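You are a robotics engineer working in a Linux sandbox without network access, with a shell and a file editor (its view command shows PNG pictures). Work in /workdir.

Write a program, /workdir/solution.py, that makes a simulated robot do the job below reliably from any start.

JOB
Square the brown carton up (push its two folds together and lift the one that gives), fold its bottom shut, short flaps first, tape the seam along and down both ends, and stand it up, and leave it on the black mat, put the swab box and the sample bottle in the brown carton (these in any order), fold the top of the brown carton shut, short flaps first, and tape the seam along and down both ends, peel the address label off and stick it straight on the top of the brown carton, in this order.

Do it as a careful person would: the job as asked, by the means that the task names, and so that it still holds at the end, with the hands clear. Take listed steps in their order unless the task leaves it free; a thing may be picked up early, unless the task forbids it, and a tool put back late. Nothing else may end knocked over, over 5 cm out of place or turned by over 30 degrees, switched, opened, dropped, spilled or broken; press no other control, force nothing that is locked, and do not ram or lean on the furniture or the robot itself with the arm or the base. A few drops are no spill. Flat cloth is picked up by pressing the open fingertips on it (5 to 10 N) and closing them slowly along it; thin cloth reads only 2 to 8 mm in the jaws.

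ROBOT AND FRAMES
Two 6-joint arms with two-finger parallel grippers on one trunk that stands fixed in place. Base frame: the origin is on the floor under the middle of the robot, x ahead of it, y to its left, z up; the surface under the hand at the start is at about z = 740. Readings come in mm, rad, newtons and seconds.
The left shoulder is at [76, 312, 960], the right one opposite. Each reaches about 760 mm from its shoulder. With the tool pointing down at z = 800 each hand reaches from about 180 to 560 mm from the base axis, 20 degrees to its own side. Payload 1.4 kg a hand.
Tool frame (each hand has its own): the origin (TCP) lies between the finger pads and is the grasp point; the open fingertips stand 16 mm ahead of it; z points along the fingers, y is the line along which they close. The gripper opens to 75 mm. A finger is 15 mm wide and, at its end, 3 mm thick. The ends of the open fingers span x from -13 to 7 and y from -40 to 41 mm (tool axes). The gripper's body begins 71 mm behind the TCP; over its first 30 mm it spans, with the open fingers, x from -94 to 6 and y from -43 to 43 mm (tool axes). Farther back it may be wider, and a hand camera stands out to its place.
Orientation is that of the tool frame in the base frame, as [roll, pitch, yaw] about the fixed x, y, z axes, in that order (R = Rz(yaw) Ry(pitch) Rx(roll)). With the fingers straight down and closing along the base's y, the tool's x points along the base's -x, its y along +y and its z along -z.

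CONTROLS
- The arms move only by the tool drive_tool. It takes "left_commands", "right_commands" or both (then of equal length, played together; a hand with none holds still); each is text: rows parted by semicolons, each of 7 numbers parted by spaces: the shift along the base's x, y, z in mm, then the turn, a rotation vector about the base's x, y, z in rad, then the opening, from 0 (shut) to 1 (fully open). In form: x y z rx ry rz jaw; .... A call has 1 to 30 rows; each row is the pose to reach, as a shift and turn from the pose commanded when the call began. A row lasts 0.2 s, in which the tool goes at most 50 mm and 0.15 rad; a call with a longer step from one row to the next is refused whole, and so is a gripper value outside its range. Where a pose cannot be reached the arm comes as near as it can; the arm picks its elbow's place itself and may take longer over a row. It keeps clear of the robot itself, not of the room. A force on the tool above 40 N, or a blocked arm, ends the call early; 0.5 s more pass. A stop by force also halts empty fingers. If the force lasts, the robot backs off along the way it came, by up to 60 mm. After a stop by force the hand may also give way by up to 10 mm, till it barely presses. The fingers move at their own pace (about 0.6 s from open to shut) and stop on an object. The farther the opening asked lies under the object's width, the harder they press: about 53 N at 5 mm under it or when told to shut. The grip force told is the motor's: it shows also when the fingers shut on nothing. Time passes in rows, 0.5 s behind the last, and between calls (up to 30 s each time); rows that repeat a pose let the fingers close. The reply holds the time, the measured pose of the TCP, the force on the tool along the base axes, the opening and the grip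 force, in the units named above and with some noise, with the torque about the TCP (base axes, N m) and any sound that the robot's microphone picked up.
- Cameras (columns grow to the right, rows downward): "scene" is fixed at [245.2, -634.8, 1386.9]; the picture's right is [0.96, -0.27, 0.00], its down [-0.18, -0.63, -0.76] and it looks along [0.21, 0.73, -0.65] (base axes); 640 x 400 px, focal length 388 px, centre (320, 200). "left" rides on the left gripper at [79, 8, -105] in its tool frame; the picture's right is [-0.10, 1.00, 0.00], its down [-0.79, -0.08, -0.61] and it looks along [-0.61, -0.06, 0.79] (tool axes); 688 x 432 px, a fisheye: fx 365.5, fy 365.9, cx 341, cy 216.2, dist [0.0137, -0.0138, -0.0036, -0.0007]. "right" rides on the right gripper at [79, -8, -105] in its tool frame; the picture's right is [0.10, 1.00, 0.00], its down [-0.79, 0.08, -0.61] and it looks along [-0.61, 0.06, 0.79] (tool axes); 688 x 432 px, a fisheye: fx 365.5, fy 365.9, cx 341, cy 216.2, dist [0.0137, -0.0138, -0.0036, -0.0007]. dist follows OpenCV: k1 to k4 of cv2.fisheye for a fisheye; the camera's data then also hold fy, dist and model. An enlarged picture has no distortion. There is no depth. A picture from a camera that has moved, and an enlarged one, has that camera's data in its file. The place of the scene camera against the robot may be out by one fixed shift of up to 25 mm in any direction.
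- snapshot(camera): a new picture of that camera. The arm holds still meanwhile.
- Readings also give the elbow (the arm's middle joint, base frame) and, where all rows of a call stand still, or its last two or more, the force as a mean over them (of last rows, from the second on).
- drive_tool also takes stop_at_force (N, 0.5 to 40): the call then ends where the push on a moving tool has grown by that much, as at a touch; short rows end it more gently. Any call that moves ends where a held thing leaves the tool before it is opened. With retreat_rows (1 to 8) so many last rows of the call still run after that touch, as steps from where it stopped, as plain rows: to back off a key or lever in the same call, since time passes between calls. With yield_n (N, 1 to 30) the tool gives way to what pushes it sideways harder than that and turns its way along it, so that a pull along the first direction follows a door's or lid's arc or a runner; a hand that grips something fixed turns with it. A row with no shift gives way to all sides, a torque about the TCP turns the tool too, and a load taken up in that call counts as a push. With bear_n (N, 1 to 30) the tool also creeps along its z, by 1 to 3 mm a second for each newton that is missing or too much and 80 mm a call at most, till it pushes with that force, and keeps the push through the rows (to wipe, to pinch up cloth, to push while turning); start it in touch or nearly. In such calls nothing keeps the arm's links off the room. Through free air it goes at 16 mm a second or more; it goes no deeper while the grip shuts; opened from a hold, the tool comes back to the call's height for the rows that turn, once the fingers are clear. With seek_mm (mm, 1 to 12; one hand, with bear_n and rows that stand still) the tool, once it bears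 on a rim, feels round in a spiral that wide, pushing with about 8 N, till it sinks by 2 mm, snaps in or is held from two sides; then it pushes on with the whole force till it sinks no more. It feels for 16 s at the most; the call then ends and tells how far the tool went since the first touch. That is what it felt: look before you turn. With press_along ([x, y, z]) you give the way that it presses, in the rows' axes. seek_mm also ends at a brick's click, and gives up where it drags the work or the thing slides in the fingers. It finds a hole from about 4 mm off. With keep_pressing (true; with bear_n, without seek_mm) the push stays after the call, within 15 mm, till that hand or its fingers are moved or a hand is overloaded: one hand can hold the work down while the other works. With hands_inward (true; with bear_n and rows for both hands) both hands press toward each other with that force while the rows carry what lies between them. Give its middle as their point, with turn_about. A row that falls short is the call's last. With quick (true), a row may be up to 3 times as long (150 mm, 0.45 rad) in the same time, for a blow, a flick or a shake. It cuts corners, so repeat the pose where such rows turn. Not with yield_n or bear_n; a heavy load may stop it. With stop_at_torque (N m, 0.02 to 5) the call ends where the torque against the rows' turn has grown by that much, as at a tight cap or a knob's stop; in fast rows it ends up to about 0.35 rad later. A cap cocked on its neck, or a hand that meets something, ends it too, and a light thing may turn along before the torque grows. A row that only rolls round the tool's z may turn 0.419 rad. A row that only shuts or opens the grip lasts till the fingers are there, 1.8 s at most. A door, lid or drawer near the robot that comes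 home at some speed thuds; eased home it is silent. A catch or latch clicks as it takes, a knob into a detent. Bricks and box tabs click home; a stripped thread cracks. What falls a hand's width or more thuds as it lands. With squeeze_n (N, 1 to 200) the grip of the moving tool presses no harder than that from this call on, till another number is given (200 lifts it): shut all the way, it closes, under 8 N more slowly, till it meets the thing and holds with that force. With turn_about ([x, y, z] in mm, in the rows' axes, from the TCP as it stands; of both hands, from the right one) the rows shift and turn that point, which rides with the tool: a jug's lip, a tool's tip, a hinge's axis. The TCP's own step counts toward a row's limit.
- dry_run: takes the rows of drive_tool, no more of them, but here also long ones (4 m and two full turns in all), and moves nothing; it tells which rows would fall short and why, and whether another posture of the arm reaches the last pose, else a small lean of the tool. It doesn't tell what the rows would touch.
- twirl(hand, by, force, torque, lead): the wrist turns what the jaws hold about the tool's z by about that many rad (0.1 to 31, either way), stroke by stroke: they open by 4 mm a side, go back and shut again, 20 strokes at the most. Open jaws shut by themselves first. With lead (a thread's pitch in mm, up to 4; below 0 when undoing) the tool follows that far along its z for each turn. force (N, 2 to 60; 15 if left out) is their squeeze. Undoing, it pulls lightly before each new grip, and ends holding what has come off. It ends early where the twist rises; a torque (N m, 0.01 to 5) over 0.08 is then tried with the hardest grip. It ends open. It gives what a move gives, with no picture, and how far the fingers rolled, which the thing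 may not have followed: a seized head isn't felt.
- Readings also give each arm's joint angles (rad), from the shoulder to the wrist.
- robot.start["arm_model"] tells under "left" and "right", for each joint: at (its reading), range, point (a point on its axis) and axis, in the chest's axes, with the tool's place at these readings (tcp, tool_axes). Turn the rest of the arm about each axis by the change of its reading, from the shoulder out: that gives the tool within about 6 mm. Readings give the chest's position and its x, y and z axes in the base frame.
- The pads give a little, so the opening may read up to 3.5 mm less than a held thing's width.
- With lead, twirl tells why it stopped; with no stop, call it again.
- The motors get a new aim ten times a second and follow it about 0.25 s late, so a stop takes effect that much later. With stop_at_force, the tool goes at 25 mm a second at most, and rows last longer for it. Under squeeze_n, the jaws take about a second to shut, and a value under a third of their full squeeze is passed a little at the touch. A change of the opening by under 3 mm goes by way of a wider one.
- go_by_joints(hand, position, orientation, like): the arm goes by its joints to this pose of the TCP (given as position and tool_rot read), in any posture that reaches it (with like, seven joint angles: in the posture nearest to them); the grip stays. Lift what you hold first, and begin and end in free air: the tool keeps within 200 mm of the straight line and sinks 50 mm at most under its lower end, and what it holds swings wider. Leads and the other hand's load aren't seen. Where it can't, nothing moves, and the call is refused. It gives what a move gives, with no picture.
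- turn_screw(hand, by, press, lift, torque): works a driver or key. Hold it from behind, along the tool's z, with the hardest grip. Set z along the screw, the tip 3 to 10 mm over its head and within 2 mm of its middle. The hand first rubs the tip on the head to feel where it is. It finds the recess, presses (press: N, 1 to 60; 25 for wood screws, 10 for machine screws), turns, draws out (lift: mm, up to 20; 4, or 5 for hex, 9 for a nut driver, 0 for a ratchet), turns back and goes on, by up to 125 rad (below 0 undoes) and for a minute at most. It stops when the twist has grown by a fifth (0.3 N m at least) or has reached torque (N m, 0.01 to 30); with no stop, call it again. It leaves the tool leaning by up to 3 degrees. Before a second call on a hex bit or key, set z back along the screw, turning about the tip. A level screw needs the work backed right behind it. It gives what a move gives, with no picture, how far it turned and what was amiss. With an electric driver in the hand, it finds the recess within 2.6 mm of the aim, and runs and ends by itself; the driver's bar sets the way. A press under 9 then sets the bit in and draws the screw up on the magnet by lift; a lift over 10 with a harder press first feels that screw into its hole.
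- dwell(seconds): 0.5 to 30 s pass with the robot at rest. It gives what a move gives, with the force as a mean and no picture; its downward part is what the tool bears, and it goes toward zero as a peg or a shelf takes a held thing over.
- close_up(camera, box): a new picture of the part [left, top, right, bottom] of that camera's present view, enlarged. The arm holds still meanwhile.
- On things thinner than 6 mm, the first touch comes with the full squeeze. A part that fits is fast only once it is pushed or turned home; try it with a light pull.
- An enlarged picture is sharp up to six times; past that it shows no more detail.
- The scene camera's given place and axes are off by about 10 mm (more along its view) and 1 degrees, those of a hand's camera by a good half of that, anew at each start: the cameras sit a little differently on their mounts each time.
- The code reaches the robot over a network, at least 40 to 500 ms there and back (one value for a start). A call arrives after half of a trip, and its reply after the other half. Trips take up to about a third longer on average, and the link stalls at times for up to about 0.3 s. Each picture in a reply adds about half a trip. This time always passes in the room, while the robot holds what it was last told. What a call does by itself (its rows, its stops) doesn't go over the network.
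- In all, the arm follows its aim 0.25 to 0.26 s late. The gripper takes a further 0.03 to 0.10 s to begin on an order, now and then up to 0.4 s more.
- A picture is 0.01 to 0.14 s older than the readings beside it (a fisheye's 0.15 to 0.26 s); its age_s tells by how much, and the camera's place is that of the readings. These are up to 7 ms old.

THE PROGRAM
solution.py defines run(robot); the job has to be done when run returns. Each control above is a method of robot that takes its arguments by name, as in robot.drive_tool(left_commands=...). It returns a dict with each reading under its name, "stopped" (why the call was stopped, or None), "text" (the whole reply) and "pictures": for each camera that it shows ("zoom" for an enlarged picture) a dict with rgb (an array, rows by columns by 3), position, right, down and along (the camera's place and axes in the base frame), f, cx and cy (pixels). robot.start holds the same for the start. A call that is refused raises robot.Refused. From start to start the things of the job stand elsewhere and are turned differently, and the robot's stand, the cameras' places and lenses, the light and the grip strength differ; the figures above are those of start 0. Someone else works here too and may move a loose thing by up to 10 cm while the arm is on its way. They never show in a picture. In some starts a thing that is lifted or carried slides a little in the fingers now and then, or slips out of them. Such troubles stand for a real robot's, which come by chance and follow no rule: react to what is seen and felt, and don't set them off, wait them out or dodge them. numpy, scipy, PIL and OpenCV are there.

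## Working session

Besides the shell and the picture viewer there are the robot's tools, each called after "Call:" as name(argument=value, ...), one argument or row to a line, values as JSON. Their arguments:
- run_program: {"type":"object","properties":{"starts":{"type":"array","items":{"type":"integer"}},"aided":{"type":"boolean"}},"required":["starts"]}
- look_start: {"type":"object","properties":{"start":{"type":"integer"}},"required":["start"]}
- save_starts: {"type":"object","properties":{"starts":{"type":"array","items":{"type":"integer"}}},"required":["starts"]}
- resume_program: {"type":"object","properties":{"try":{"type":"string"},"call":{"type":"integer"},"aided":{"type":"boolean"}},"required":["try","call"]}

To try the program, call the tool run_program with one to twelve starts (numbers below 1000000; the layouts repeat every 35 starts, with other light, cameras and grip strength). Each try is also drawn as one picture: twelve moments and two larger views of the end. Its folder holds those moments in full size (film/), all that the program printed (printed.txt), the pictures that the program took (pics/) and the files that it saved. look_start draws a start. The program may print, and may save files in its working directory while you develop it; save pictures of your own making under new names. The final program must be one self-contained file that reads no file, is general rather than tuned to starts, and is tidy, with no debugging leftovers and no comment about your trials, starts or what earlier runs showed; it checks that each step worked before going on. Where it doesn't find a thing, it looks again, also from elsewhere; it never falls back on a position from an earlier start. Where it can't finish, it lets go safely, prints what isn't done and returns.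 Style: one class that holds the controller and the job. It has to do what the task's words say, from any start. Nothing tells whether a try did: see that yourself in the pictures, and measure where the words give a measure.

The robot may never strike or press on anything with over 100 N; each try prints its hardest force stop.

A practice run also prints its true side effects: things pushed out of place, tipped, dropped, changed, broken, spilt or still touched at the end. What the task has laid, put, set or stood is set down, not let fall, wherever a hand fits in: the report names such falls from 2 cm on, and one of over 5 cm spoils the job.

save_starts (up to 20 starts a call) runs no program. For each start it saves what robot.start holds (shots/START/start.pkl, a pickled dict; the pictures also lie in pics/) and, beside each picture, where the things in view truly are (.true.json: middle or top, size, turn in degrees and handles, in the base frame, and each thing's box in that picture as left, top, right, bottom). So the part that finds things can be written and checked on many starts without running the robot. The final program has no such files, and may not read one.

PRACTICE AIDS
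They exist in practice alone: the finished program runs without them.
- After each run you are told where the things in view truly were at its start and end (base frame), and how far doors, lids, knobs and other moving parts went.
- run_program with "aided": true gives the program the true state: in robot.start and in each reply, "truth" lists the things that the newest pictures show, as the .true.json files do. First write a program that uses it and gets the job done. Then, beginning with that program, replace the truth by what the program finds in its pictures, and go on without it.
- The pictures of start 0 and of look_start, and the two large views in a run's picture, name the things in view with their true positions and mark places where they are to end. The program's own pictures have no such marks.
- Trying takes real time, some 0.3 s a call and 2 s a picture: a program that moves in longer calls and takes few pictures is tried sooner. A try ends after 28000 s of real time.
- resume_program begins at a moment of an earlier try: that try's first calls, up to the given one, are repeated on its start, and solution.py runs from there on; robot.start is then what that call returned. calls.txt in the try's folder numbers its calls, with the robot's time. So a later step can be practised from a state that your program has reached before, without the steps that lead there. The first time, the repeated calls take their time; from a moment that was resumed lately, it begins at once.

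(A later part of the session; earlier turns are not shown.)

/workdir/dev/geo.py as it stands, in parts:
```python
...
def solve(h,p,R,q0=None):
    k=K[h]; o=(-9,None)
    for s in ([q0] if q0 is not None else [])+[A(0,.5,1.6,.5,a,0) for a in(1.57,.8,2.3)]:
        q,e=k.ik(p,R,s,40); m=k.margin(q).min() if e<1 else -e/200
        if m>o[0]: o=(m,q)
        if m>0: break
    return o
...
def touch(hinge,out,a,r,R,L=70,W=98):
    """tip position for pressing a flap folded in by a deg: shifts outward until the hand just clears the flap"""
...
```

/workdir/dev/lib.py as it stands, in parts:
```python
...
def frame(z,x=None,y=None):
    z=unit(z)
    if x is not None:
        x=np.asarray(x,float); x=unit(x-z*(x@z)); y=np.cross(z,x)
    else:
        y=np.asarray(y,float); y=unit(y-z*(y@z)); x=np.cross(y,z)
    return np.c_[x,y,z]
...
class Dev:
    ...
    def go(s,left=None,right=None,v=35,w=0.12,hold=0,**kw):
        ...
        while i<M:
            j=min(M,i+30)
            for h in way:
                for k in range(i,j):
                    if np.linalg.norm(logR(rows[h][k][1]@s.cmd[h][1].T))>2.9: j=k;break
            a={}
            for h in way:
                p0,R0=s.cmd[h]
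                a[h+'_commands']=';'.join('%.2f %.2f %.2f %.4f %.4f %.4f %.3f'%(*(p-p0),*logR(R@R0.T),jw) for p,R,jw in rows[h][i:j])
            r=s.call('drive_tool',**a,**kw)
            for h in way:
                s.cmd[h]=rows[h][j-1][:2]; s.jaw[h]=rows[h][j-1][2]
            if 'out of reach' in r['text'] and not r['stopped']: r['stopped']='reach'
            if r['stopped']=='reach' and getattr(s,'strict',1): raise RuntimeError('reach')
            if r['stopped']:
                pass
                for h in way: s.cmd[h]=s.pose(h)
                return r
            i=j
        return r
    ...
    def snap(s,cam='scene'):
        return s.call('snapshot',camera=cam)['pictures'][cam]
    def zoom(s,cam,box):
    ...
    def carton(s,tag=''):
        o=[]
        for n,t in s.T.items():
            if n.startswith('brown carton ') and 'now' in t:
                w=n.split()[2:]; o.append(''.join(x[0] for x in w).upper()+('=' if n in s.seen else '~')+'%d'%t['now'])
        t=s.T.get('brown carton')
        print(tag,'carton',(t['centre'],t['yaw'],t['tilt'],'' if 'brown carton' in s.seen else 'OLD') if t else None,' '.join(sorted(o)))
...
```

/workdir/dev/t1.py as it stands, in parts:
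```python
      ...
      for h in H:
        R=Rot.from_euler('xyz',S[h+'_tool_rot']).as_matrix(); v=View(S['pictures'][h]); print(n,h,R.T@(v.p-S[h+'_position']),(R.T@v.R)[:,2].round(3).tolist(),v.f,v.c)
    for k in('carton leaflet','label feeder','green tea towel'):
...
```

```bash
cd /workdir; cat > src/a_base.py <<'E'
"""Squares, tapes, fills and labels a carton with two arms, guided by the hand cameras.

Lengths are in mm, angles in degrees and forces in N.  The arms' readings are off by some
degrees, so every picture also serves to calibrate them against the edges of the mat.  A place
is (x, y, yaw) on the table.  The carton is worked on with its seam along the base's y.
"""
from types import SimpleNamespace

import cv2
import numpy as np
from scipy.sparse.csgraph import dijkstra
from scipy.spatial.distance import cdist
from scipy.spatial.transform import Rotation

# ----------------------------------------------------------------------------- geometry

X, Y, Z = np.eye(3)
ZERO = np.zeros(3)
DOWN = np.diag([-1.0, 1.0, -1.0])


def vec(*parts):
    return np.stack(np.broadcast_arrays(*parts), -1).astype(float)


def norm(v):
    return np.linalg.norm(v, axis=-1)


def unit(v):
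    return v / (norm(v)[..., None] + 1e-12)


def sin(angle):
    return np.sin(np.radians(angle))


def cos(angle):
    return np.cos(np.radians(angle))


def atan(y, x):
    return np.degrees(np.arctan2(y, x))


def wrap(angle, period=360):
    return (angle + period / 2) % period - period / 2


def about(axis, angle):
    R = np.zeros(np.shape(angle) + (3, 3))
    i, j = (axis + 1) % 3, (axis + 2) % 3
    R[..., axis, axis] = 1
    R[..., i, i] = R[..., j, j] = cos(angle)
    R[..., j, i], R[..., i, j] = sin(angle), -sin(angle)
    return R


def rx(angle):
    return about(0, angle)


def ry(angle):
    return about(1, angle)


def rz(angle):
    return about(2, angle)


def spin(vector):
    return Rotation.from_rotvec(np.radians(vector)).as_matrix()


def spin_of(R):
    return np.degrees(Rotation.from_matrix(R).as_rotvec())


def back(R):
    return np.swapaxes(R, -1, -2)


def grid(*axes):
    return np.stack(np.meshgrid(*axes, indexing="ij"), -1).reshape(-1, len(axes)).astype(float)


def at(place, point):
    """Where a point of a thing lies when the thing is at that place."""
    place = np.asarray(place, float)
    return place * (1, 1, 0) + (rz(place[..., 2]) @ np.asarray(point, float)[..., None])[..., 0]


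def block(length, width, low, high, x=0.0, y=0.0):
    """Corners of a box: the lower ring, then the upper ring."""
    ring = [(x + a * length / 2, y + b * width / 2) for a, b in ((-1, -1), (1, -1), (1, 1), (-1, 1))]
    return np.array([(*corner, z) for z in (low, high) for corner in ring])


def drum(radius, low, high, x=0.0, y=0.0):
    ring = np.arange(0, 360, 30)
    return np.vstack([vec(x + 1.02 * radius * cos(ring), y + 1.02 * radius * sin(ring), z) for z in (low, high)])


def solid(place, corners):
    """The box round these corners, as an obstacle: centre, half sizes, axes."""
    low, high = corners.min(0), corners.max(0)
    return at(place, (low + high) / 2), (high - low) / 2, rz(place[2])


def box_gap(centres, radii, solids):
    """The least gap between a set of balls (last axis) and the solids."""
    gap = np.full(centres.shape[:-2], np.inf)
    for middle, half, axes in solids:
        out = np.abs((centres - middle) @ axes) - half
        distance = norm(np.maximum(out, 0)) + np.minimum(out.max(-1), 0)
        gap = np.minimum(gap, (distance - radii).min(-1))
    return gap


def climb(score, centre, spread, rng, first=1200, rounds=11):
    """Maximises a score of many guesses at once, by a narrowing random search."""
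    spread = np.asarray(spread, float)
    guesses = np.vstack([centre, centre + spread * rng.uniform(-1, 1, (first, len(spread)))])
    for step in 0.2 * 0.62 ** np.arange(rounds):
        best = guesses[np.argsort(-score(guesses))[:10]]
        moved = np.repeat(best, 10, axis=0) + step * spread * rng.normal(size=(100, len(spread)))
        guesses = np.vstack([best, moved])
    scores = score(guesses)
    return guesses[scores.argmax()], scores.max()


def slopes(function, x):
    value = function(x)
    return value, np.stack([(function(x + step) - value) / 0.01 for step in 0.01 * np.eye(len(x))], 1)


# ----------------------------------------------------------------------------- the arms

SIDES = {"left": 1, "right": -1}
LOWEST = np.array([-140.0, -88, 2, -88, -88, -118])
HIGHEST = np.array([140.0, 118, 175, 88, 88, 118])
STIFFNESS = np.array([300, 350, 350, 14, 13, 8]) * 1000 * np.pi / 180  # N mm a degree
SWEEP = np.array([7, 7, 6, 4, 3, 2])  # about how far a degree of each joint moves the hand
UPPER_ARM, FOREARM, FOREARM_BEND, WRIST = 264.0, 252.2, 13.76, 74.0
FLANGE = vec(44, 0, 166.5)  # from the wrist's centre to the TCP
TIP = vec(1.5, 0, 16)  # the middle of the shut fingertips
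APEXES = vec(8, (-39, 39), 16)  # the open fingertips' outermost corners, as the camera sees them
NO_FIX = np.zeros(18)  # a fix holds joint offsets, the foot's shift and turn, the camera's shift and turn
FIX_SPREAD = np.repeat([3.0, 6, 1.5, 4, 1], [6, 3, 3, 3, 3])
PLAY = np.repeat([1.0, 0.25], 3)  # what a fix cannot tell of a camera's pose


def forward(side, fix, q):
    """The tool's pose (p, R), the joints' origins and their axes."""
    a, b, c, d, e, f = np.moveaxis(q + fix[:6], -1, 0)
    swing = spin(fix[9:12]) @ rz(a)
    wrist = swing @ ry(b + c + d - 180)
    R = wrist @ rx(e) @ DOWN @ rz(f)
    foot = vec(60, 300 * side, 960) + fix[6:9] + 0 * swing[..., 0]
    shoulder = foot + 20 * swing[..., 0]
    elbow = shoulder + UPPER_ARM * (swing @ ry(b))[..., 2]
    knuckle = elbow + FOREARM * (swing @ ry(b + c - FOREARM_BEND))[..., 2]
    centre = knuckle - WRIST * wrist[..., 2]
    axes = [swing[..., 2]] + [swing[..., 1]] * 3 + [wrist[..., 0], R[..., 2]]
    origins = [foot, shoulder, elbow, knuckle, centre, centre]
    return SimpleNamespace(p=centre + R @ FLANGE, R=R, origins=np.stack(origins, -2), axes=np.stack(axes, -2))


def inverse(side, fix, p, R):
    """The joint readings for a tool pose, and how many degrees they keep from their limits."""
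    foot = spin(fix[9:12])
    centre = (p - R @ FLANGE - vec(60, 300 * side, 960) - fix[6:9]) @ foot
    a = atan(centre[..., 1], centre[..., 0])
    local = back(foot @ rz(a)) @ R
    e = np.degrees(np.arcsin(np.clip(local[..., 1, 2], -1, 1)))
    pitch = wrap(atan(-local[..., 0, 2], -local[..., 2, 2]) + 60) - 60
    roll = back(ry(pitch) @ rx(e) @ DOWN) @ local
    out = np.hypot(centre[..., 0], centre[..., 1]) - 20 + WRIST * sin(pitch)
    up = centre[..., 2] + WRIST * cos(pitch)
    fold = (out ** 2 + up ** 2 - UPPER_ARM ** 2 - FOREARM ** 2) / (2 * UPPER_ARM * FOREARM)
    bend = np.degrees(np.arccos(np.clip(fold, -1, 1)))
    b = atan(out, up) - atan(FOREARM * sin(bend), UPPER_ARM + FOREARM * cos(bend))
    c = bend + FOREARM_BEND
    q = vec(a, b, c, pitch + 180 - b - c, e, atan(roll[..., 1, 0], roll[..., 0, 0])) - fix[:6]
    slack = np.minimum(q - LOWEST, HIGHEST - q).min(-1)
    return q, np.minimum(slack, 150 * (0.985 - fold))


def hand_balls(jaw):
    """Balls (x, y, z, radius) that fill the gripper and its camera, in the tool's frame."""
    fingers = ((13, -2, 5, 2.5), (0, -13, 4, 4), (-18, -27, 3, 5.5), (-36, -40, 0, 8), (-52, -70, -2, 11))
    balls = [(x, side * (37.5 * jaw + radius), z, radius)
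             for side in (1, -1) for z, low, high, radius in fingers
             for x in np.linspace(low, high, 2 + (high - low > 25))]
    balls += [(x, y, -76, 17) for x in (-79, -54, -29, -4) for y in (-27, 0, 27)]
    balls += [(-40, 0, z, 30) for z in (-110, -145)] + [(-78, 0, -100, 16)]
    balls += [(x, 0, -125, 9) for x in (10, 35, 60)] + [(93, 0, -122, 18)]
    return np.array(balls, float)


def arm_balls(pose, held):
    """Centres and radii of balls that fill an arm in these poses, with its hand's balls first."""
    foot, shoulder, elbow, knuckle, centre = np.moveaxis(pose.origins[..., :5, :], -2, 0)
    links = ((foot - 50 * Z, shoulder, 50, 2), (shoulder, elbow, 42, 5), (elbow, knuckle, 40, 6),
             (knuckle, centre + 50 * pose.axes[..., 4, :], 34, 2), (centre, centre - 20 * pose.axes[..., 5, :], 34, 2))
    centres = [pose.p[..., None, :] + held[:, :3] @ back(pose.R)]
    centres += [np.linspace(start, end, count, axis=-2) for start, end, _, count in links]
    radii = [held[:, 3]] + [np.full(count, radius) for _, _, radius, count in links]
    return np.concatenate(centres, -2), np.concatenate(radii)


def aim(p, R, jaw=None, force=ZERO, point=TIP):
    """A pose to go to: a point of the tool at p, where it presses with that force."""
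    return SimpleNamespace(p=np.asarray(p, float), R=R, jaw=jaw, force=np.asarray(force, float), point=point)


# ----------------------------------------------------------------------------- pictures

FOCAL, WIDTH, HEIGHT = 340.0, 1000, 620  # the pinhole camera that the fisheyes are redrawn as
MIDDLE = vec(WIDTH / 2, HEIGHT / 2)


def project(eye, points):
    local = (points - eye[0]) @ eye[1]
    return MIDDLE + FOCAL * local[..., :2] / np.maximum(local[..., 2:], 10)


def rays(pixels):
    return unit(np.concatenate([(pixels - MIDDLE) / FOCAL, np.ones_like(pixels[..., :1])], -1))


def nudged(eye, change):
    return eye[0] + change[:3], spin(change[3:]) @ eye[1]


def sample(image, pixels):
    pixels = pixels.astype(np.float32)
    return cv2.remap(image, pixels[..., 0], pixels[..., 1], cv2.INTER_LINEAR, borderMode=cv2.BORDER_REPLICATE)


def ramp(value, middle, width):
    return np.clip((value - middle) / width, -1, 1)


def evidence(view, kind):
    """For each pixel, from -1 to 1, whether it shows that colour; 0 where it cannot tell."""
    if kind not in view.maps:
        red, yellow, light = view.red, view.yellow, view.light
        brown = np.minimum(ramp(red + yellow, 0.24, 0.1), ramp(red, 0.05, 0.06))
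        gaudy = ramp(red + yellow, 0.8, 0.15)
        found = {
            "brown": lambda: np.minimum(brown, (1 - gaudy) / 2),
            "gaudy": lambda: np.minimum(gaudy, ramp(red, 0.2, 0.1)),
            "green": lambda: np.minimum(ramp(-red, 0.3, 0.12), ramp(yellow, -0.12, 0.1)),
            "blue": lambda: np.minimum(ramp(-yellow, 0.42, 0.12), ramp(light, -1.5, 0.2)),
            "dark": lambda: ramp(-light, 0.62, 0.25) * (1 - brown) / 2,
            "white": lambda: np.minimum(ramp(light, -0.55, 0.25), ramp(-yellow, 0.035, 0.03)),
        }[kind]()
        view.maps[kind] = np.where(view.hidden, 0, found).astype(np.float32)
    return view.maps[kind]


def cover(view, kind, outlines):
    """The evidence for a colour summed over the silhouettes of prisms, given their corners' pixels."""
    if kind not in view.sums:
        view.sums[kind] = cv2.integral(evidence(view, kind), sdepth=cv2.CV_32F)
    outlines = outlines.astype(np.float32) + 0.5
    count = outlines.shape[1] // 2
    ring, following = np.arange(count), (np.arange(count) + 1) % count
    starts = outlines[:, None, np.r_[ring, ring + count, ring]]
    spans = outlines[:, None, np.r_[following, following + count, ring + count]] - starts
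    cuts = np.linspace(outlines[..., 1].min(1), outlines[..., 1].max(1), 29, axis=1, dtype=np.float32)
    upper, lower = cuts[:, :-1], cuts[:, 1:]
    along = ((upper + lower)[..., None] / 2 - starts[..., 1]) / (spans[..., 1] + 1e-4)
    columns, crossed = starts[..., 0] + along * spans[..., 0], np.abs(along - 0.5) <= 0.5
    left, right = np.where(crossed, columns, 1e4).min(2), np.where(crossed, columns, -1e4).max(2)
    corners = ((right, lower, 1), (left, lower, -1), (right, upper, -1), (left, upper, 1))
    return sum(sign * sample(view.sums[kind], np.stack([np.clip(x, -1, WIDTH), np.clip(y, -1, HEIGHT)], -1))
               for x, y, sign in corners).sum(1)


def match(views, shape, places):
    """How well a shape, a list of (colour, corners, weight), fits the pictures at each place."""
    return sum(weight * cover(view, kind, project(view.eye, at(places[:, None], corners)))
               for view in views for kind, corners, weight in shape)


def fill(views, shape, place):
    """The share of a shape's silhouettes that shows its colours, and the share that is in sight."""
    right = seen = whole = 0
    for view in views:
        for kind, corners, _ in shape:
            hull = cv2.convexHull(project(view.eye, at(place, corners)).clip(-3000, 3000).astype(np.int32))
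            values = evidence(view, kind)[cv2.fillConvexPoly(np.zeros((HEIGHT, WIDTH), np.uint8), hull, 1) > 0]
            right, seen, whole = right + (values > 0).sum(), seen + (values != 0).sum(), whole + cv2.contourArea(hull)
    return right / (seen + 1), seen / (whole + 1)


def rim(length, width, z):
    """Points along the edges of a rectangle, and the edges' outward normals."""
    corners = block(length, width, z, z)[:4]
    spans = np.roll(corners, -1, 0) - corners
    steps = np.linspace(0.03, 0.97, 36)[:, None, None]
    return (corners + steps * spans).reshape(-1, 3), np.tile(unit(np.cross(spans, Z)), (36, 1))


def find_edges(view, eye, points, normals, kind, reach):
    """Seeks a colour's edge near these points; gives which were found, and their planes through the camera."""
    pixels = project(eye, points)
    along = unit(project(eye, points + np.cross(Z, normals)) - pixels)
    across = along[:, ::-1] * (1, -1)
    across *= np.sign(((project(eye, points + normals) - pixels) * across).sum(1))[:, None]
    offsets = np.arange(-reach - 5, reach + 6)
    line = (pixels[:, None] + offsets[:, None] * across[:, None]).clip(-1, WIDTH)
    colour = sample(evidence(view, kind), line)
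    windows = np.lib.stride_tricks.sliding_window_view(colour, 11, axis=1)
    step = np.minimum(windows[..., :3].mean(2), -windows[..., -3:].mean(2))
    sharp = windows[..., :5].mean(2) - windows[..., 6:].mean(2)
    best = np.argmax((step + sharp) * (1 - 0.3 * np.abs(offsets[5:-5]) / reach), 1)
    found = step[np.arange(len(best)), best] > 0.45
    pixels = pixels + across * (best - reach)[:, None]
    profile = sample(view.rgb, (pixels[:, None] + np.arange(-4, 4.1, 0.5)[:, None] * across[:, None]).clip(-1, WIDTH))
    outside = profile[:, -3:].mean(1, keepdims=True)
    contrast = profile[:, :3].mean(1, keepdims=True) - outside
    inside = ((profile - outside) * contrast).sum(2) / ((contrast ** 2).sum(2) + 1e-6)
    pixels = pixels + across * (inside.clip(0, 1).sum(1) / 2 - 4.25)[:, None]
    return found, unit(np.cross(rays(pixels), rays(pixels + along)))


def misfit(eye, points, planes):
    """By about how many pixels the points miss their planes."""
    local = ((points - eye[0])[..., None, :] @ eye[1])[..., 0, :]
    return FOCAL * (unit(local) * planes).sum(-1)


E
cat > src/b_things.py <<'E'
# ----------------------------------------------------------------------------- the things

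TABLE, MAT_TOP = 740.0, 742.0
MAT_SIZE, FLAT_SIZE = (290, 390), (241, 342)
RIMS = {"mat": (*rim(*MAT_SIZE, MAT_TOP), "dark", 1.2), "flat": (*rim(*FLAT_SIZE, 751), "brown", 3.5)}
PLATFORM = solid(ZERO, block(336, 880, 800, 868))
FURNITURE = {  # round the mat
    "rack": block(600, 600, 0, 2000, 355, 680),
    "leaflet": block(300, 500, TABLE, 1010, 370, 0),
    "wall": block(300, 3000, 0, 2000, 520, 0),
    "towel": block(190, 400, TABLE, 798, -25, -615),
    "clutter": block(300, 300, TABLE, 800, 220, -650),
}
END, SIDE, BOARD, FLAP = 103.5, 73.5, 3.5, 70.0  # the carton's half length, half width, board and flaps
SHAPES = {
    "mat": [("dark", block(MAT_SIZE[0] + more, MAT_SIZE[1] + more, MAT_TOP, MAT_TOP), weight)
            for more, weight in ((0, 2.1), (20, -1), (-20, -1))],
    "flat": [("brown", block(*FLAT_SIZE, 745, 751), 1)],
    "tube": [("brown", block(241, 2 * END, MAT_TOP, 889), 1)],
    "standing tube": [("brown", block(2 * SIDE, 2 * END, MAT_TOP, 983), 1)],
    "tall": [("brown", block(2 * SIDE, 2 * END, MAT_TOP, 916), 1)],
    "lying": [("brown", block(174, 2 * END, MAT_TOP, 889), 1)],
    "shut": [("brown", block(2 * SIDE, 2 * END, MAT_TOP, 849), 1)],
    "box": [("green", block(105, 45, TABLE, 780), 1)],
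    "bottle": [("blue", drum(19, 798, 814), 1)],
    "gun": [("gaudy", block(120, 22, 755, 783, -93, -17), 1), ("gaudy", drum(55, 745, 795, 37, 7.5), 1)],
}
BULK = {
    "bottle": [drum(23, TABLE, 814)],
    "gun": [block(130, 24, TABLE, 785, -88, -17), block(112, 112, TABLE, 798, 37, 7.5),
            block(65, 48, TABLE, 798, 122, -40)],
}


E
cat > src/c_core.py <<'E'
class Packer:
    """The controller of both arms, and the job."""

    def __init__(self, robot):
        self.robot = robot
        self.rng = np.random.default_rng(0)
        self.arms = {hand: SimpleNamespace(side=side, fix=NO_FIX, jaw=1.0, weight=0.0, balance=ZERO,
                                           cargo=np.zeros((0, 4)), colours=[], visited=[], apexes=None)
                     for hand, side in SIDES.items()}
        self.places = {}  # where each thing was last seen
        self.solids = {}  # what the arms keep clear of
        self.sightings = []  # edges of known outlines in pictures, for the calibration
        self.read(robot.start)
        for hand, arm in self.arms.items():
            self.rest(hand)
            picture = robot.start["pictures"][hand]
            p, R = arm.sent
            axes = Rotation.from_matrix(np.c_[picture["right"], picture["down"], picture["along"]]).as_matrix()
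            arm.mount = (picture["position"] - p) @ R, R.T @ axes
            lens = [[picture["f"], 0, picture["cx"]], [0, picture["fy"], picture["cy"]], [0, 0, 1]]
            pinhole = [[FOCAL, 0, MIDDLE[0]], [0, FOCAL, MIDDLE[1]], [0, 0, 1]]
            arm.lens = cv2.fisheye.initUndistortRectifyMap(
                np.array(lens), np.array(picture["dist"], float), np.eye(3), np.array(pinhole), (WIDTH, HEIGHT),
                cv2.CV_32FC1)

    # ------------------------------------------------------------------------- moving

    def call(self, control, **arguments):
        reply = getattr(self.robot, control)(**arguments)
        self.read(reply)
        return reply

    def read(self, reply):
        self.reply = {key: value for key, value in reply.items() if key != "pictures"}
        for hand, arm in self.arms.items():
            R = Rotation.from_euler("xyz", reply[hand + "_tool_rot"]).as_matrix()
            arm.q = inverse(arm.side, NO_FIX, np.array(reply[hand + "_position"]), R)[0]
            arm.width = reply[hand + "_width"]

    def rest(self, hand):
        """Takes the arm's measured pose as the commanded one."""
        arm = self.arms[hand]
        pose = forward(arm.side, NO_FIX, arm.q)
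        arm.sent, arm.ordered, arm.goal, arm.force, arm.bias = (pose.p, pose.R), arm.q, arm.q, ZERO, np.zeros(6)

    def pose(self, hand, q=None):
        arm = self.arms[hand]
        return forward(arm.side, arm.fix, arm.q if q is None else q)

    def where(self, hand, point=TIP):
        pose = self.pose(hand)
        return pose.p + pose.R @ point

    def joints(self, hand, target):
        arm = self.arms[hand]
        return inverse(arm.side, arm.fix, target.p - target.R @ target.point, target.R)

    def order(self, hand, q, force=ZERO, point=TIP):
        """What the soft joints must be told so as to stand at q, bear their load and press with that force."""
        arm, pose = self.arms[hand], self.pose(hand, q)
        torque = 0
        for push, spot in ((force, point), (arm.weight * Z, arm.balance)):
            lever = (pose.p + pose.R @ spot)[..., None, :] - pose.origins
            torque = torque + (np.cross(pose.axes, lever) * push[..., None, :]).sum(-1)
        return np.clip(q + torque / STIFFNESS + arm.bias, LOWEST + 0.7, HIGHEST - 0.7)

    def drive(self, orders, jaws, hold=0, **options):
        """Plays lists of joint orders and openings, with rows between where a step would be too long."""
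        marks = {hand: np.c_[np.vstack([self.arms[hand].ordered, q]), np.r_[self.arms[hand].jaw, jaws[hand]]]
                 for hand, q in orders.items()}
        counts = 1
        for hand, mark in marks.items():
            pose = forward(SIDES[hand], NO_FIX, np.linspace(mark[:-1, :6], mark[1:, :6], 9))
            turns = norm(spin_of((pose.R[1:] @ back(pose.R[:-1])).reshape(-1, 3, 3))).reshape(8, -1)
            steps = np.maximum(norm(np.diff(pose.p, axis=0)) / 44, turns / 7.8).max(0) * 8
            counts = np.maximum(counts, np.ceil(steps).astype(int))
        times = np.concatenate([k + np.arange(1, n + 1) / n for k, n in enumerate(counts)] + [[len(counts)] * hold])
        heard = ""
        while len(times):
            rows = {hand: vec(*(np.interp(times[:30], np.arange(len(mark)), column) for column in mark.T))
                    for hand, mark in marks.items()}
            poses = {hand: forward(SIDES[hand], NO_FIX, row[:, :6]) for hand, row in rows.items()}
            turns = {hand: np.radians(spin_of(pose.R @ self.arms[hand].sent[1].T)) for hand, pose in poses.items()}
            count = min(np.argmax(np.r_[norm(turn) > 2.4, True]) for turn in turns.values())
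            for hand, pose in poses.items():
                arm = self.arms[hand]
                table = np.c_[pose.p - arm.sent[0], turns[hand], rows[hand][:, 6]][:count]
                options[hand + "_commands"] = ";".join(" ".join("%.5f" % x for x in row) for row in table)
                arm.sent = pose.p[count - 1], pose.R[count - 1]
                arm.ordered, arm.jaw = rows[hand][count - 1, :6], rows[hand][count - 1, 6]
            reply = self.call("drive_tool", **options)
            if reply["stopped"] or "out of reach" in reply["text"]:
                for hand in marks:
                    self.rest(hand)
                raise RuntimeError("a move was cut short: %s" % (reply["stopped"] or "out of reach"))
            heard += "".join(line for line in reply["text"].splitlines() if line.startswith("heard"))
            times = times[count:]
        return heard

    def move(self, speed=30, hold=0, **ways):
        """Moves the hands in straight lines through their aims, at so many mm a row."""
        ways = {hand: way if isinstance(way, list) else [way] for hand, way in ways.items()}
        orders, jaws = {hand: [] for hand in ways}, {hand: [self.arms[hand].jaw] for hand in ways}
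        state = {hand: (self.arms[hand].goal, self.arms[hand].force) for hand in ways}
        for leg in range(max(map(len, ways.values()))):
            spans, count = {}, 1
            for hand, way in ways.items():
                target, pose = way[min(leg, len(way) - 1)], self.pose(hand, state[hand][0])
                shift, turn = target.p - pose.p - pose.R @ target.point, spin_of(target.R @ pose.R.T)
                spans[hand] = target, shift, turn
                count = max(count, norm(shift) / speed, norm(turn) / 6, norm(target.force - state[hand][1]) / 6)
            to_go = np.linspace(1, 0, int(np.ceil(count)) + 1)[1:, None]
            for hand, (target, shift, turn) in spans.items():
                q, slack = self.joints(hand, aim(target.p - to_go * shift, spin(-to_go * turn) @ target.R,
                                                 point=target.point))
                if slack.min() < -1:
                    raise RuntimeError("the %s hand cannot reach %s" % (hand, target.p.round()))
                force = target.force + to_go * (state[hand][1] - target.force)
                orders[hand] += list(self.order(hand, q, force, target.point))
                jaw = jaws[hand][-1] if target.jaw is None else target.jaw
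                jaws[hand] += list(jaw + to_go[:, 0] * (jaws[hand][-1] - jaw))
                state[hand] = q[-1], target.force
        for hand in ways:
            self.arms[hand].goal, self.arms[hand].force = state[hand]
        return self.drive(orders, {hand: jaw[1:] for hand, jaw in jaws.items()}, hold)

    def lag(self, hand, point=TIP):
        """From where the point of the tool is to where it should be."""
        goal = self.pose(hand, self.arms[hand].goal)
        return goal.p + goal.R @ point - self.where(hand, point)

    def trim(self, hand, point=TIP, touching=None, gain=0.8):
        """Makes the next orders allow for the lag, except along the direction of a touch."""
        arm = self.arms[hand]
        if touching is None:
            arm.bias = arm.bias + gain * (arm.goal - arm.q)
        else:
            lag, goal = self.lag(hand, point), self.pose(hand, arm.goal)
            lag = lag - touching * (lag @ touching)
            arm.bias = arm.bias + gain * (inverse(arm.side, arm.fix, goal.p + lag, goal.R)[0] - arm.goal)

    def reach(self, speed=20, within=1.5, **targets):
        """Moves through free air and corrects until the hands are there."""
        for _ in range(4):
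            self.move(speed, 1, **targets)
            if all(norm(self.lag(hand, target.point)) < within for hand, target in targets.items()):
                return
            for hand in targets:
                self.trim(hand)

    def grip(self, hand, jaw, squeeze=200):
        """Only opens or shuts the fingers; gives the opening in mm."""
        self.drive({hand: [self.arms[hand].ordered]}, {hand: [jaw]}, 5 if jaw == 0 else 2, squeeze_n=squeeze)
        return self.arms[hand].width

    # ------------------------------------------------------------------------- planning

    def balls(self, hand, q=None, jaw=None):
        arm = self.arms[hand]
        return arm_balls(self.pose(hand, q), np.vstack([arm.cargo, hand_balls(arm.jaw if jaw is None else jaw)]))

    def obstacles(self, ignore=()):
        return [box for name, boxes in self.solids.items() if name not in ignore for box in boxes]

    def room(self, hand, q, jaw=None, ignore=()):
        """The gap between the arm in these postures and the table, the things and the other arm."""
        centres, radii = self.balls(hand, q, jaw)
        gap = np.minimum(box_gap(centres, radii, self.obstacles(ignore)),
                         box_gap(centres[..., :-15, :], radii[:-15], [PLATFORM]))
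        if "table" not in ignore:
            gap = np.minimum(gap, (centres[..., 2] - radii).min(-1) - MAT_TOP)
        if "arm" not in ignore:
            others, sizes = self.balls("left" if hand == "right" else "right")
            apart = (cdist(centres.reshape(-1, 3), others) - sizes).min(1).reshape(centres.shape[:-1]) - radii
            gap = np.minimum(gap, apart.min(-1) - 12)
        return gap

    def route(self, hand, goal, jaw, hints):
        """Postures that lead clear of everything to the goal, by a lazy search of a random road map."""
        arm = self.arms[hand]
        ends = np.array([arm.goal, goal])
        pose = self.pose(hand, ends)
        clear = [inverse(arm.side, arm.fix, pose.p + way * far, pose.R)
                 for way in (Z, -pose.R[..., 2], unit(Z - pose.R[..., 2])) for far in (30, 70, 120, 180)]
        between = np.linspace(*ends, 110) + self.rng.normal(size=(110, 6)) * (25, 0, 0, 0, 20, 15)
        between[:, 1:4] = self.rng.uniform((-50, 35, -25), (45, 125, 84), (110, 3))
        near = np.linspace(*ends, 70) + self.rng.normal(size=(70, 6)) * 13 - (0, 10, 5, 0, 0, 0)
        nodes = np.vstack([q[slack > 3] for q, slack in clear] + [between, near, *hints])
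        nodes = nodes.clip(LOWEST + (4, 4, 4, 4, 12, 4), HIGHEST - (4, 4, 4, 4, 12, 4))
        nodes = np.vstack([ends, nodes[self.room(hand, nodes, jaw) > 12]])
        start_gaps = self.room(hand, ends, jaw)
        cost = cdist(nodes * SWEEP, nodes * SWEEP) + 60
        checked = set()
        for _ in range(500):
            distance, before = dijkstra(cost, indices=1, return_predecessors=True)
            if distance[0] > 1e5:
                break
            path = [0]
            while path[-1] != 1:
                path.append(before[path[-1]])
            for i, j in zip(path, path[1:]):
                if (i, j) not in checked:
                    q = np.linspace(nodes[i], nodes[j], int(cost[i, j] / 22))
                    needed = np.minimum(22, (start_gaps - 2 + 0.15 * cdist(q * SWEEP, ends * SWEEP)).min(1))
                    if (self.room(hand, q, jaw) < needed).any():
                        cost[i, j] = cost[j, i] = np.inf
                        break
                    checked.add((i, j))
            else:
                return nodes[path[1:]]
        return None

    def travel(self, hand, goal, jaw=None, hints=(), hold=0):
        """Takes one arm round all obstacles to a posture or an aim."""
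        arm = self.arms[hand]
        if isinstance(goal, SimpleNamespace):
            jaw, (goal, slack) = goal.jaw, self.joints(hand, goal)
            if slack < 0:
                raise RuntimeError("the %s hand cannot reach its next pose" % hand)
        jaw = arm.jaw if jaw is None else jaw
        for _ in range(3):
            path = self.route(hand, goal, max(jaw, arm.width / 75), hints)
            if path is not None:
                break
        else:
            raise RuntimeError("the %s hand finds no free way" % hand)
        marks = np.vstack([arm.goal, path])
        path = np.vstack([np.linspace(a, b, 2 + int(np.abs(b - a).max() / 25))[1:] for a, b in zip(marks, path)])
        arm.goal, arm.force, arm.bias = goal, ZERO, np.zeros(6)
        self.drive({hand: self.order(hand, path)}, {hand: [jaw] * len(path)}, hold)

    def park(self, hand):
        """Draws the arm back to its own side, above the robot's platform."""
        self.travel(hand, vec(12 * SIDES[hand], -22, 112, 62, 0, 0))

    def bring(self, **targets):
        """Takes both hands to their aims, one after the other."""
        for hand, other in (("left", "right"), ("right", "left")):
            if self.room(hand, self.joints(hand, targets[hand])[0], ignore=[*self.solids, "table"]) > 15:
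                self.travel(hand, targets[hand])
                self.travel(other, targets[other])
                return
        self.park("right")
        self.travel("left", targets["left"])
        self.travel("right", targets["right"])

    def leeway(self, hand, targets, ignore=()):
        """For each variant of some aims: the least of the room round the arm and thrice its joints' slack."""
        worst = np.inf
        for target in targets:
            q, slack = self.joints(hand, target)
            worst = np.minimum(worst, np.minimum(3 * slack, self.room(hand, q, target.jaw, ("arm", *ignore))))
        return worst

    # ------------------------------------------------------------------------- seeing

    def eye(self, hand, q, fix=None):
        """The pose of a hand's camera."""
        arm = self.arms[hand]
        fix = arm.fix if fix is None else fix
        pose, (p, R) = forward(arm.side, fix, q), nudged(arm.mount, fix[12:])
        return pose.p + pose.R @ p, pose.R @ R

    def develop(self, hand, picture):
        """Redraws a picture without distortion, in colours taken against the table's, with the arms masked."""
        arm = self.arms[hand]
        rgb = cv2.remap(np.asarray(picture["rgb"], np.float32), *arm.lens, cv2.INTER_LINEAR, borderValue=(-999,) * 3)
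        outside = rgb[..., 0] < 0
        rgb = np.maximum(rgb, 0)
        tone = np.log(cv2.GaussianBlur(rgb, (0, 0), 0.9) + 2)
        tones = np.stack([tone[..., 0] - tone[..., 1], tone[..., 1] - tone[..., 2], tone.mean(2)])
        own = np.zeros((HEIGHT, WIDTH), np.uint8)
        parts = [[(x, side * (arm.width / 2 + out), z) for z, ends, thick in sections for x in ends for out in (0, thick)]
                 for side in (1, -1)
                 for sections in (((17, (-6, 8), 3), (-10, (-25, 8), 7)), ((-10, (-25, 8), 7), (-58, (-60, 4), 27)))]
        for part in parts + [grid((-94, 10), (-52, 52), (-54, -62))]:
            pixels = project(nudged(arm.mount, arm.fix[12:]), np.array(part, float))
            cv2.fillConvexPoly(own, cv2.convexHull(pixels.astype(np.int32)), 1)
        grey = np.median(tones[:, (own > 0) & ~outside][:, ::7], 1)
        few = tones[:, ~outside][:, ::23]
        pale = (np.abs(few[0] + few[1] - grey[0] - grey[1] - 0.08) < 0.13) & (few[2] > np.percentile(few[2], 72))
        if pale.mean() > 0.03:
            arm.colours.append(np.median(few[:, pale], 1))
        red, yellow, light = tones - np.median(arm.colours or [grey + (0.02, 0.08, 1.2)], 0).astype("f4")[:, None, None]
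        hidden = cv2.dilate(own | outside, np.ones((9, 9) if arm.apexes is not None else (27, 27), np.uint8))
        eye = self.eye(hand, arm.q)
        centres, radii = self.balls("left" if hand == "right" else "right")
        for pixel, centre, radius in zip(project(eye, centres), (centres - eye[0]) @ eye[1], radii):
            if centre[2] > 0.35 * norm(centre):
                size = FOCAL * (radius + 10) * norm(centre) / centre[2] ** 2
                cv2.circle(hidden, (int(pixel[0]), int(pixel[1])), int(size), 1, -1)
        return SimpleNamespace(hand=hand, q=arm.q, eye=eye, rgb=rgb, red=red, yellow=yellow, light=light,
                               hidden=hidden > 0, maps={}, sums={})

    def register(self, view, names, reaches=(10, 5, 3), spread=(4, 1)):
        """Fits a picture's camera pose to the edges of the mat or the flat carton, and notes them."""
        change, spread = np.zeros(6), np.repeat(spread, 3)
        for reach in reaches:
            parts = []
            for name in names:
                points, normals, kind, noise = RIMS[name]
                place = self.places[name]
                found, planes = find_edges(view, nudged(view.eye, change), at(place, points),
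                                           normals @ rz(place[2]).T, kind, reach)
                count = found.sum()
                parts.append((points[found], at(place, points[found]), planes[found], np.full(count, noise),
                              np.full(count, name == "flat")))
            points, spots, planes, noise, on_flat = (np.concatenate(column) for column in zip(*parts))
            if len(points) < 20:
                return False
            for _ in range(4):
                miss, slope = slopes(lambda x: misfit(nudged(view.eye, x), spots, planes) / noise, change)
                weighted = slope.T / (1 + (miss / (0.22 * reach)) ** 2)
                change = change - np.linalg.solve(weighted @ slope + np.diag(spread ** -2.0),
                                                  weighted @ miss + change / spread ** 2)
        good = np.flatnonzero(np.abs(miss) < 0.9)
        if len(good) < max(20, 0.6 * len(miss)):
            return False
        view.eye = nudged(view.eye, change)
        keep = self.rng.permutation(good)[:48]
        play = slope[keep] * PLAY
        whiten = np.linalg.inv(np.linalg.cholesky(np.eye(len(keep)) + play @ play.T)) / noise[keep]
        self.sightings.append(SimpleNamespace(hand=view.hand, q=view.q, points=points[keep], planes=planes[keep],
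                                              on_flat=on_flat[keep], whiten=whiten))
        return True

    def calibrate(self, flat_place):
        """Fits both arms' fixes and the mat's place to all sightings; gives the place of the sighted flat carton."""
        hands = list(self.arms)
        groups = [[s for s in self.sightings if s.hand == hand] for hand in hands]
        sizes = [len(s.points) for group in groups for s in group]

        def misses(x):
            parts, tips = [], []
            for hand, group, fix in zip(hands, groups, x[:36].reshape(2, 18)):
                if group:
                    eyes = zip(*self.eye(hand, np.array([s.q for s in group]), fix))
                    on_mat, on_flat = (rz(x[k + 2]).T for k in (36, 39))
                    for s, (p, R) in zip(group, eyes):
                        spots = np.where(s.on_flat[:, None], s.points @ on_flat + (x[39], x[40], 0),
                                         s.points @ on_mat + (x[36], x[37], 0))
                        parts.append(s.whiten @ (FOCAL * (unit((spots - p) @ R) * s.planes).sum(1)))
                arm = self.arms[hand]
                if arm.apexes is not None:
                    tips.append((project(nudged(arm.mount, fix[12:]), APEXES) - arm.apexes).ravel())
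            return np.concatenate(parts + tips + [x[:36] / np.tile(FIX_SPREAD, 2), [x[38] / 2]])

        x = np.r_[self.arms["left"].fix, self.arms["right"].fix, self.places["mat"], flat_place]
        for _ in range(4):
            miss, slope = slopes(misses, x)
            errors = np.array([(part ** 2).sum() for part in np.split(miss, np.cumsum(sizes))[:-1]])
            weights = np.ones(len(miss))
            weights[:sum(sizes)] = np.repeat(1 / (1 + errors / max(30, 3 * np.median(errors))), sizes)
            weighted = slope.T * weights
            step = np.linalg.solve(weighted @ slope + 1e-6 * np.eye(len(x)), weighted @ miss)
            x = x - step
            if np.abs(step).max() < 0.3:
                break
        self.arms["left"].fix, self.arms["right"].fix, self.places["mat"] = x[:18], x[18:36], x[36:39]
        return x[39:]

    def snap(self, hand):
        return self.develop(hand, self.call("snapshot", camera=hand)["pictures"][hand])

    def vantage(self, hand, target, distance, steep, novelty, ignore):
        """A posture from which the camera has a free sight of the target, not far off and not used before."""
        arm, count = self.arms[hand], 4000
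        facing = rz(self.rng.uniform(-180, 180, count)) @ ry(self.rng.uniform(*steep, count) - 90) @ DOWN
        eyes = target - facing[..., 2] * self.rng.uniform(*distance, (count, 1))
        R = facing @ rz(self.rng.uniform(-180, 180, count)) @ ry(22)
        q, slack = inverse(arm.side, arm.fix, eyes - R @ arm.mount[0], R)
        usable = (slack > 6) & (np.abs(q[:, 4]) < 65)
        q, eyes = q[usable], eyes[usable]
        cost = norm((q - arm.q) * SWEEP)
        if arm.visited:
            cost -= novelty * cdist(q, arm.visited).min(1).clip(0, 60)
        others, sizes = self.balls("left" if hand == "right" else "right")
        for batch in np.array_split(np.argsort(cost), 1 + len(cost) // 50):
            sight = np.linspace(eyes[batch], np.broadcast_to(target, (len(batch), 3)), 12, axis=1)[:, :-1]
            past_arm = (cdist(sight.reshape(-1, 3), others) - sizes).min(1).reshape(-1, 11) - np.linspace(20, 90, 11)
            free = (self.room(hand, q[batch], 1) > 30) & (past_arm.min(1) > 0)
            free &= box_gap(sight, 15, self.obstacles(ignore)) > 0
            if free.any():
                arm.visited.append(q[batch[free.argmax()]])
                return arm.visited[-1]
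        return None

    def peer(self, hand, target, distance=(290, 400), steep=(50, 88), novelty=6, ignore=("carton",)):
        """Goes where the target can be seen and takes a picture."""
        goal = self.vantage(hand, target, distance, steep, novelty, ignore)
        if goal is None:
            self.park("left" if hand == "right" else "right")
            goal = self.vantage(hand, target, (distance[0], distance[1] + 150), (30, 88), novelty, ignore)
        if goal is None:
            raise RuntimeError("the %s camera finds no free view" % hand)
        self.travel(hand, goal, 1, hold=1)
        return self.snap(hand)

    def look(self, hand, target, **options):
        """A picture of the target whose camera pose is fitted to the mat, which also refines the calibration."""
        view = self.peer(hand, target, **options)
        if self.register(view, ["mat"]):
            self.sighted_flat = self.calibrate(self.sighted_flat)
        return view

    def fit(self, views, name, near, spread):
        """The place near another where a shape fits the pictures best, and its score."""
        return climb(lambda places: match(views, SHAPES[name], places), np.asarray(near, float), spread, self.rng)

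    def note(self, name, place, shape=None):
        """Remembers where a thing is, also as an obstacle."""
        shape = shape or name
        self.places[name] = place
        self.solids[name] = [solid(place, corners) for corners in BULK.get(shape) or [SHAPES[shape][0][1]]]

    def find_apexes(self, hand, views):
        """Finds the open fingertips in the pictures: they are what stays dark in all."""
        arm = self.arms[hand]
        light = np.max([view.light for view in views], 0)
        apexes = []
        for column, row in project(arm.mount, APEXES).astype(int):
            patch = cv2.resize(light[row - 30:row + 50, column - 40:column + 40], None, fx=4, fy=4)
            dark = np.percentile(patch[240:], 15)
            parts = cv2.connectedComponents((patch < dark + 0.55).astype(np.uint8))[1]
            rows, columns = np.nonzero(parts == np.bincount(parts[-1], minlength=2)[1:].argmax() + 1)
            if not len(rows) or rows.min() < 8 or (rows < rows.min() + 40).sum() > 2000:
                return
            apexes.append((column - 40.4 + columns[rows < rows.min() + 6].mean() / 4, row - 30.4 + rows.min() / 4))
        arm.apexes = np.array(apexes)

E
cat > src/d_job.py <<'E'
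    # ------------------------------------------------------------------------- the survey

    def furnish(self, margin=0):
        """Places the furniture round the mat."""
        for name, corners in FURNITURE.items():
            middle, half, axes = solid(self.places["mat"], corners)
            self.solids[name] = [(middle, half + (margin, margin, 0), axes)]

    def survey(self):
        """Calibrates both arms on the flat carton and the mat."""
        view = self.develop("right", self.robot.start["pictures"]["right"])
        for heading in (0, 25, -25, None):
            flat = self.fit([view], "flat", (420, -50, 0), (250, 250, 90))[0]
            right, seen = fill([view], SHAPES["flat"], flat)
            if right > 0.75 and seen > 0.3:
                break
            if heading is None:
                raise RuntimeError("the flat carton is not in sight")
            self.travel("right", aim((280, -200 + 4 * heading, 990), rz(heading) @ ry(-12) @ DOWN, 1), hold=1)
            view = self.snap("right")
        self.places["mat"], self.places["flat"] = flat * (1, 1, 0), flat
        self.furnish(70)
        self.solids["things"] = [solid(flat * (1, 1, 0), block(600, 900, TABLE, 830))]
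        views = []
        for hand in ("right", "left"):
            self.park("left" if hand == "right" else "right")
            for count in range(9):
                view = self.peer(hand, at(self.places["flat"], 750 * Z), (330, 450), (45, 88), 25, ["things"])
                self.place_on_flat(view)
                views.append(view)
                self.find_apexes(hand, [view for view in views if view.hand == hand])
                if self.register(view, ["flat"], (14, 7, 4), (12, 3)):
                    self.places["flat"] = self.calibrate(self.places["flat"])
                if count >= 3 and self.arms[hand].apexes is not None:
                    break
        for view in views:
            view.eye = self.eye(view.hand, view.q)
        self.places["mat"] = self.fit(views, "mat", self.places["flat"] * (1, 1, 0), (130, 130, 3))[0]
        for _ in range(2):
            self.sightings = []
            placed = [view for view in views if self.register(view, ["mat", "flat"], (12, 6, 3), (6, 1.5))]
            if len(placed) < 5:
                raise RuntimeError("the mat's edges are not clear in the pictures")
            self.places["flat"] = self.sighted_flat = self.calibrate(self.places["flat"])
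            for view in views:
                view.eye = self.eye(view.hand, view.q)
        self.furnish()
        self.views = views

    def place_on_flat(self, view):
        """Turns a picture's camera pose until the flat carton's silhouette fits."""
        local = (at(self.places["flat"], SHAPES["flat"][0][1]) - view.eye[0]) @ view.eye[1]
        toward = unit(local.mean(0))

        def score(changes):
            moved = (local - changes[:, None, 3:] * toward) @ spin(changes[:, :3])
            return cover(view, "brown", project((ZERO, np.eye(3)), moved))

        change = climb(score, np.zeros(4), (10, 10, 10, 30), self.rng)[0]
        view.eye = view.eye[0] + view.eye[1] @ toward * change[3], view.eye[1] @ spin(change[:3])

    def steps(self):
        return [("survey the table", self.survey)]

E
cat > src/e_run.py <<'E'

def run(robot):
    Packer(robot).work()
E
cat > src/z_dev.py <<'E'


# ================================================================ DEV
import sys, pickle, time, traceback
np.set_printoptions(precision=1, suppress=True, linewidth=200)
_call = Packer.call
def _dcall(self, control, **a):
    self.n += 1
    try: r = _call(self, control, **a)
    except Exception as e:
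        print('   REFUSED', self.n, control, str(e)[:200]); raise
    for t in r.get('truth') or []: self.T[t['name']] = dict(t, n=self.n)
    known = ('stops so far', 'time', 'left_', 'right_', 'chest', 'left joints allow', 'right joints allow', 'taken')
    for l in r['text'].split('\n'):
        if l and not l.startswith(known) and 'times; it has' not in l and 'heard: rip' != l.strip(): print('   [%d] %s' % (self.n, l[:230]))
    return r
Packer.call = _dcall
def rel(self, p):
    """true base position -> my frame"""
    M = self.T['black mat']['top']; p = np.array(p, float)
    return at(self.places['mat'], p - (M[0], M[1], 0))
def tplace(self, name, off=(0, 0, 0), dyaw=0):
    t = self.T.get(name)
    if t is None or 'black mat' not in self.T: return np.full(3, np.nan)
    p = rel(self, np.array(t['centre']) + rz(t['yaw']) @ np.array(off, float))
    return vec(p[0], p[1], wrap(t['yaw'] + dyaw + self.places['mat'][2]))
def draw(self, views, shapes, name, scale=.5):
    ims = []
    for v in views:
        im = v.rgb[..., ::-1].clip(0, 255).astype('u1').copy(); im[v.hidden] = im[v.hidden] // 2 + np.array([40, 0, 40], 'u1')
        for shape, place in shapes:
            for k, c, w in (SHAPES[shape] if isinstance(shape, str) else shape):
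                if w > 0: cv2.polylines(im, [cv2.convexHull(project(v.eye, at(place, c)).clip(-3e3, 3e3).round().astype('i4'))], True, (0, 255, 0), 1, cv2.LINE_AA)
        ims.append(cv2.resize(im[20:520, 60:940], None, fx=scale, fy=scale, interpolation=cv2.INTER_AREA))
    while len(ims) > 4 and len(ims) % 4: ims.append(ims[0] * 0)
    cv2.imwrite(name + '.jpg', np.vstack([np.hstack(ims[i:i + 4]) for i in range(0, len(ims), 4)]))
def dsave(self, name):
    d = {k: v for k, v in self.__dict__.items() if k not in ('robot', 'views')}
    d['arms'] = {h: {k: v for k, v in vars(a).items() if k != 'lens'} for h, a in self.arms.items()}
    d['lensinfo'] = self.lensinfo
    pickle.dump(d, open(name + '.pkl', 'wb'))
def dload(robot, path):
    d = pickle.load(open(path, 'rb')); self = Packer.__new__(Packer); self.__dict__.update(d); self.robot = robot
    self.arms = {h: SimpleNamespace(**a) for h, a in d['arms'].items()}
    for h, p in d['lensinfo'].items():
        self.arms[h].lens = cv2.fisheye.initUndistortRectifyMap(np.array([[p['f'], 0, p['cx']], [0, p['fy'], p['cy']], [0, 0, 1]]), np.array(p['dist'], float), np.eye(3), np.array([[FOCAL, 0, MIDDLE[0]], [0, FOCAL, MIDDLE[1]], [0, 0, 1]]), (WIDTH, HEIGHT), cv2.CV_32FC1)
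    return self
E
cat > build <<'E'
#!/bin/bash
# build [hook.py] : dev build with the hook file appended; "final" builds the clean program
cd /workdir
if [ "$1" = final ]; then cat src/[a-e]_*.py > solution.py; else cat src/[a-e]_*.py src/z_dev.py ${1:-src/hook.py} > solution.py; fi
python3 -c "import ast;ast.parse(open('solution.py').read())" && wc -l solution.py
E
chmod +x build
cat > src/hook.py <<'E'
def run(robot):
    sys.stdout = open('log.txt', 'w', buffering=1); t0 = time.process_time()
    self = Packer(robot); self.n = 0; self.T = {t['name']: t for t in robot.start.get('truth') or []}
    self.lensinfo = {h: {k: v for k, v in robot.start['pictures'][h].items() if k != 'rgb'} for h in SIDES}
    try:
        self.survey()
        V = self.views
        print('mat', self.places['mat'], self.T['black mat']['top'], 'flat err', self.places['flat'] - tplace(self, 'brown carton', (70, 0, 0), 90), len(V), len(self.sightings))
        for h, a in self.arms.items(): print(h, a.fix, (a.apexes - project(a.mount, APEXES)).ravel())
        M = self.places['mat']; S = [('mat', M), ('flat', self.places['flat'])]
        for n, tn, c, sp in (('gun', 'red tape gun', (60, -300, 0), (120, 80, 40)), ('box', 'swab box', (0, 200, 0), (220, 180, 90)), ('bottle', 'sample bottle', (0, 200, 0), (220, 180, 0))):
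            p, s = self.fit(V, n, M + c, sp); print(n, p - tplace(self, tn), np.round(fill(V, SHAPES[n], p), 2).tolist()); S.append((n, p))
        draw(self, V, S, 'survey')
        for v in V: v.maps = {}; v.sums = {}; v.rgb = v.rgb.astype('u1'); v.red, v.yellow, v.light = (x.astype('f2') for x in (v.red, v.yellow, v.light))
        pickle.dump(V, open('views.pkl', 'wb')); dsave(self, 'surveyed')
    except Exception: traceback.print_exc(file=sys.stdout)
    print('calls', self.n, 'cpu %.0f' % (time.process_time() - t0), 'time', self.reply['time'])
E
./build; python3 - <<'E'
import sys,pickle; sys.path.insert(0,'/workdir')
from solution import *
S=pickle.load(open('/workdir/shots/4/start.pkl','rb'))
P=Packer(SimpleNamespace(start=S))
for h,a in P.arms.items():
    print(a.q,np.degrees(S[h+'_joint angles']),forward(a.side,NO_FIX,a.q).p-S[h+'_position'],a.mount)
    p=P.pose(h,vec(12*a.side,-22,112,62,0,0)); print(p.p,p.R[:,2].round(2).tolist(),P.room(h,vec(12*a.side,-22,112,62,0,0)))
fix=np.random.randn(18); q=np.random.uniform(LOWEST,HIGHEST,(5,6))*.5+(0,10,50,0,0,0); f=forward(1,fix,q); print(inverse(1,fix,f.p,f.R)[0]-q)
E
```

```text
930 solution.py
[ 36.    4.3 101.2  74.2   0.4  35.8] [-36.    4.3   0.  101.3  74.2  90.5 -35.7] [ 0. -0.  0.] (array([  80.6,    8.4, -104.9]), array([[-0.1, -0.8, -0.6],
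       [ 1. , -0.1, -0.1],
       [-0. , -0.6,  0.8]]))
[ 294.9  349.9 1031.8] [0.46, 0.1, -0.88] -8.0
[42.4 14.4 78.5 87.   0.2 42.3] [42.3 14.3  0.  78.6 86.9 89.8 42.2] [ 0. -0.  0.] (array([  78.1,   -8.7, -105.6]), array([[ 0.1, -0.8, -0.6],
       [ 1. ,  0.1,  0.1],
       [-0. , -0.6,  0.8]]))
[ 294.9 -349.9 1031.8] [0.46, -0.1, -0.88] -8.0
[[-0.  0. -0.  0.  0. -0.]
 [ 0.  0.  0. -0.  0.  0.]
 [-0. -0.  0. -0. -0.  0.]
 [ 0.  0. -0.  0.  0.  0.]
 [ 0.  0.  0. -0.  0.  0.]]
```

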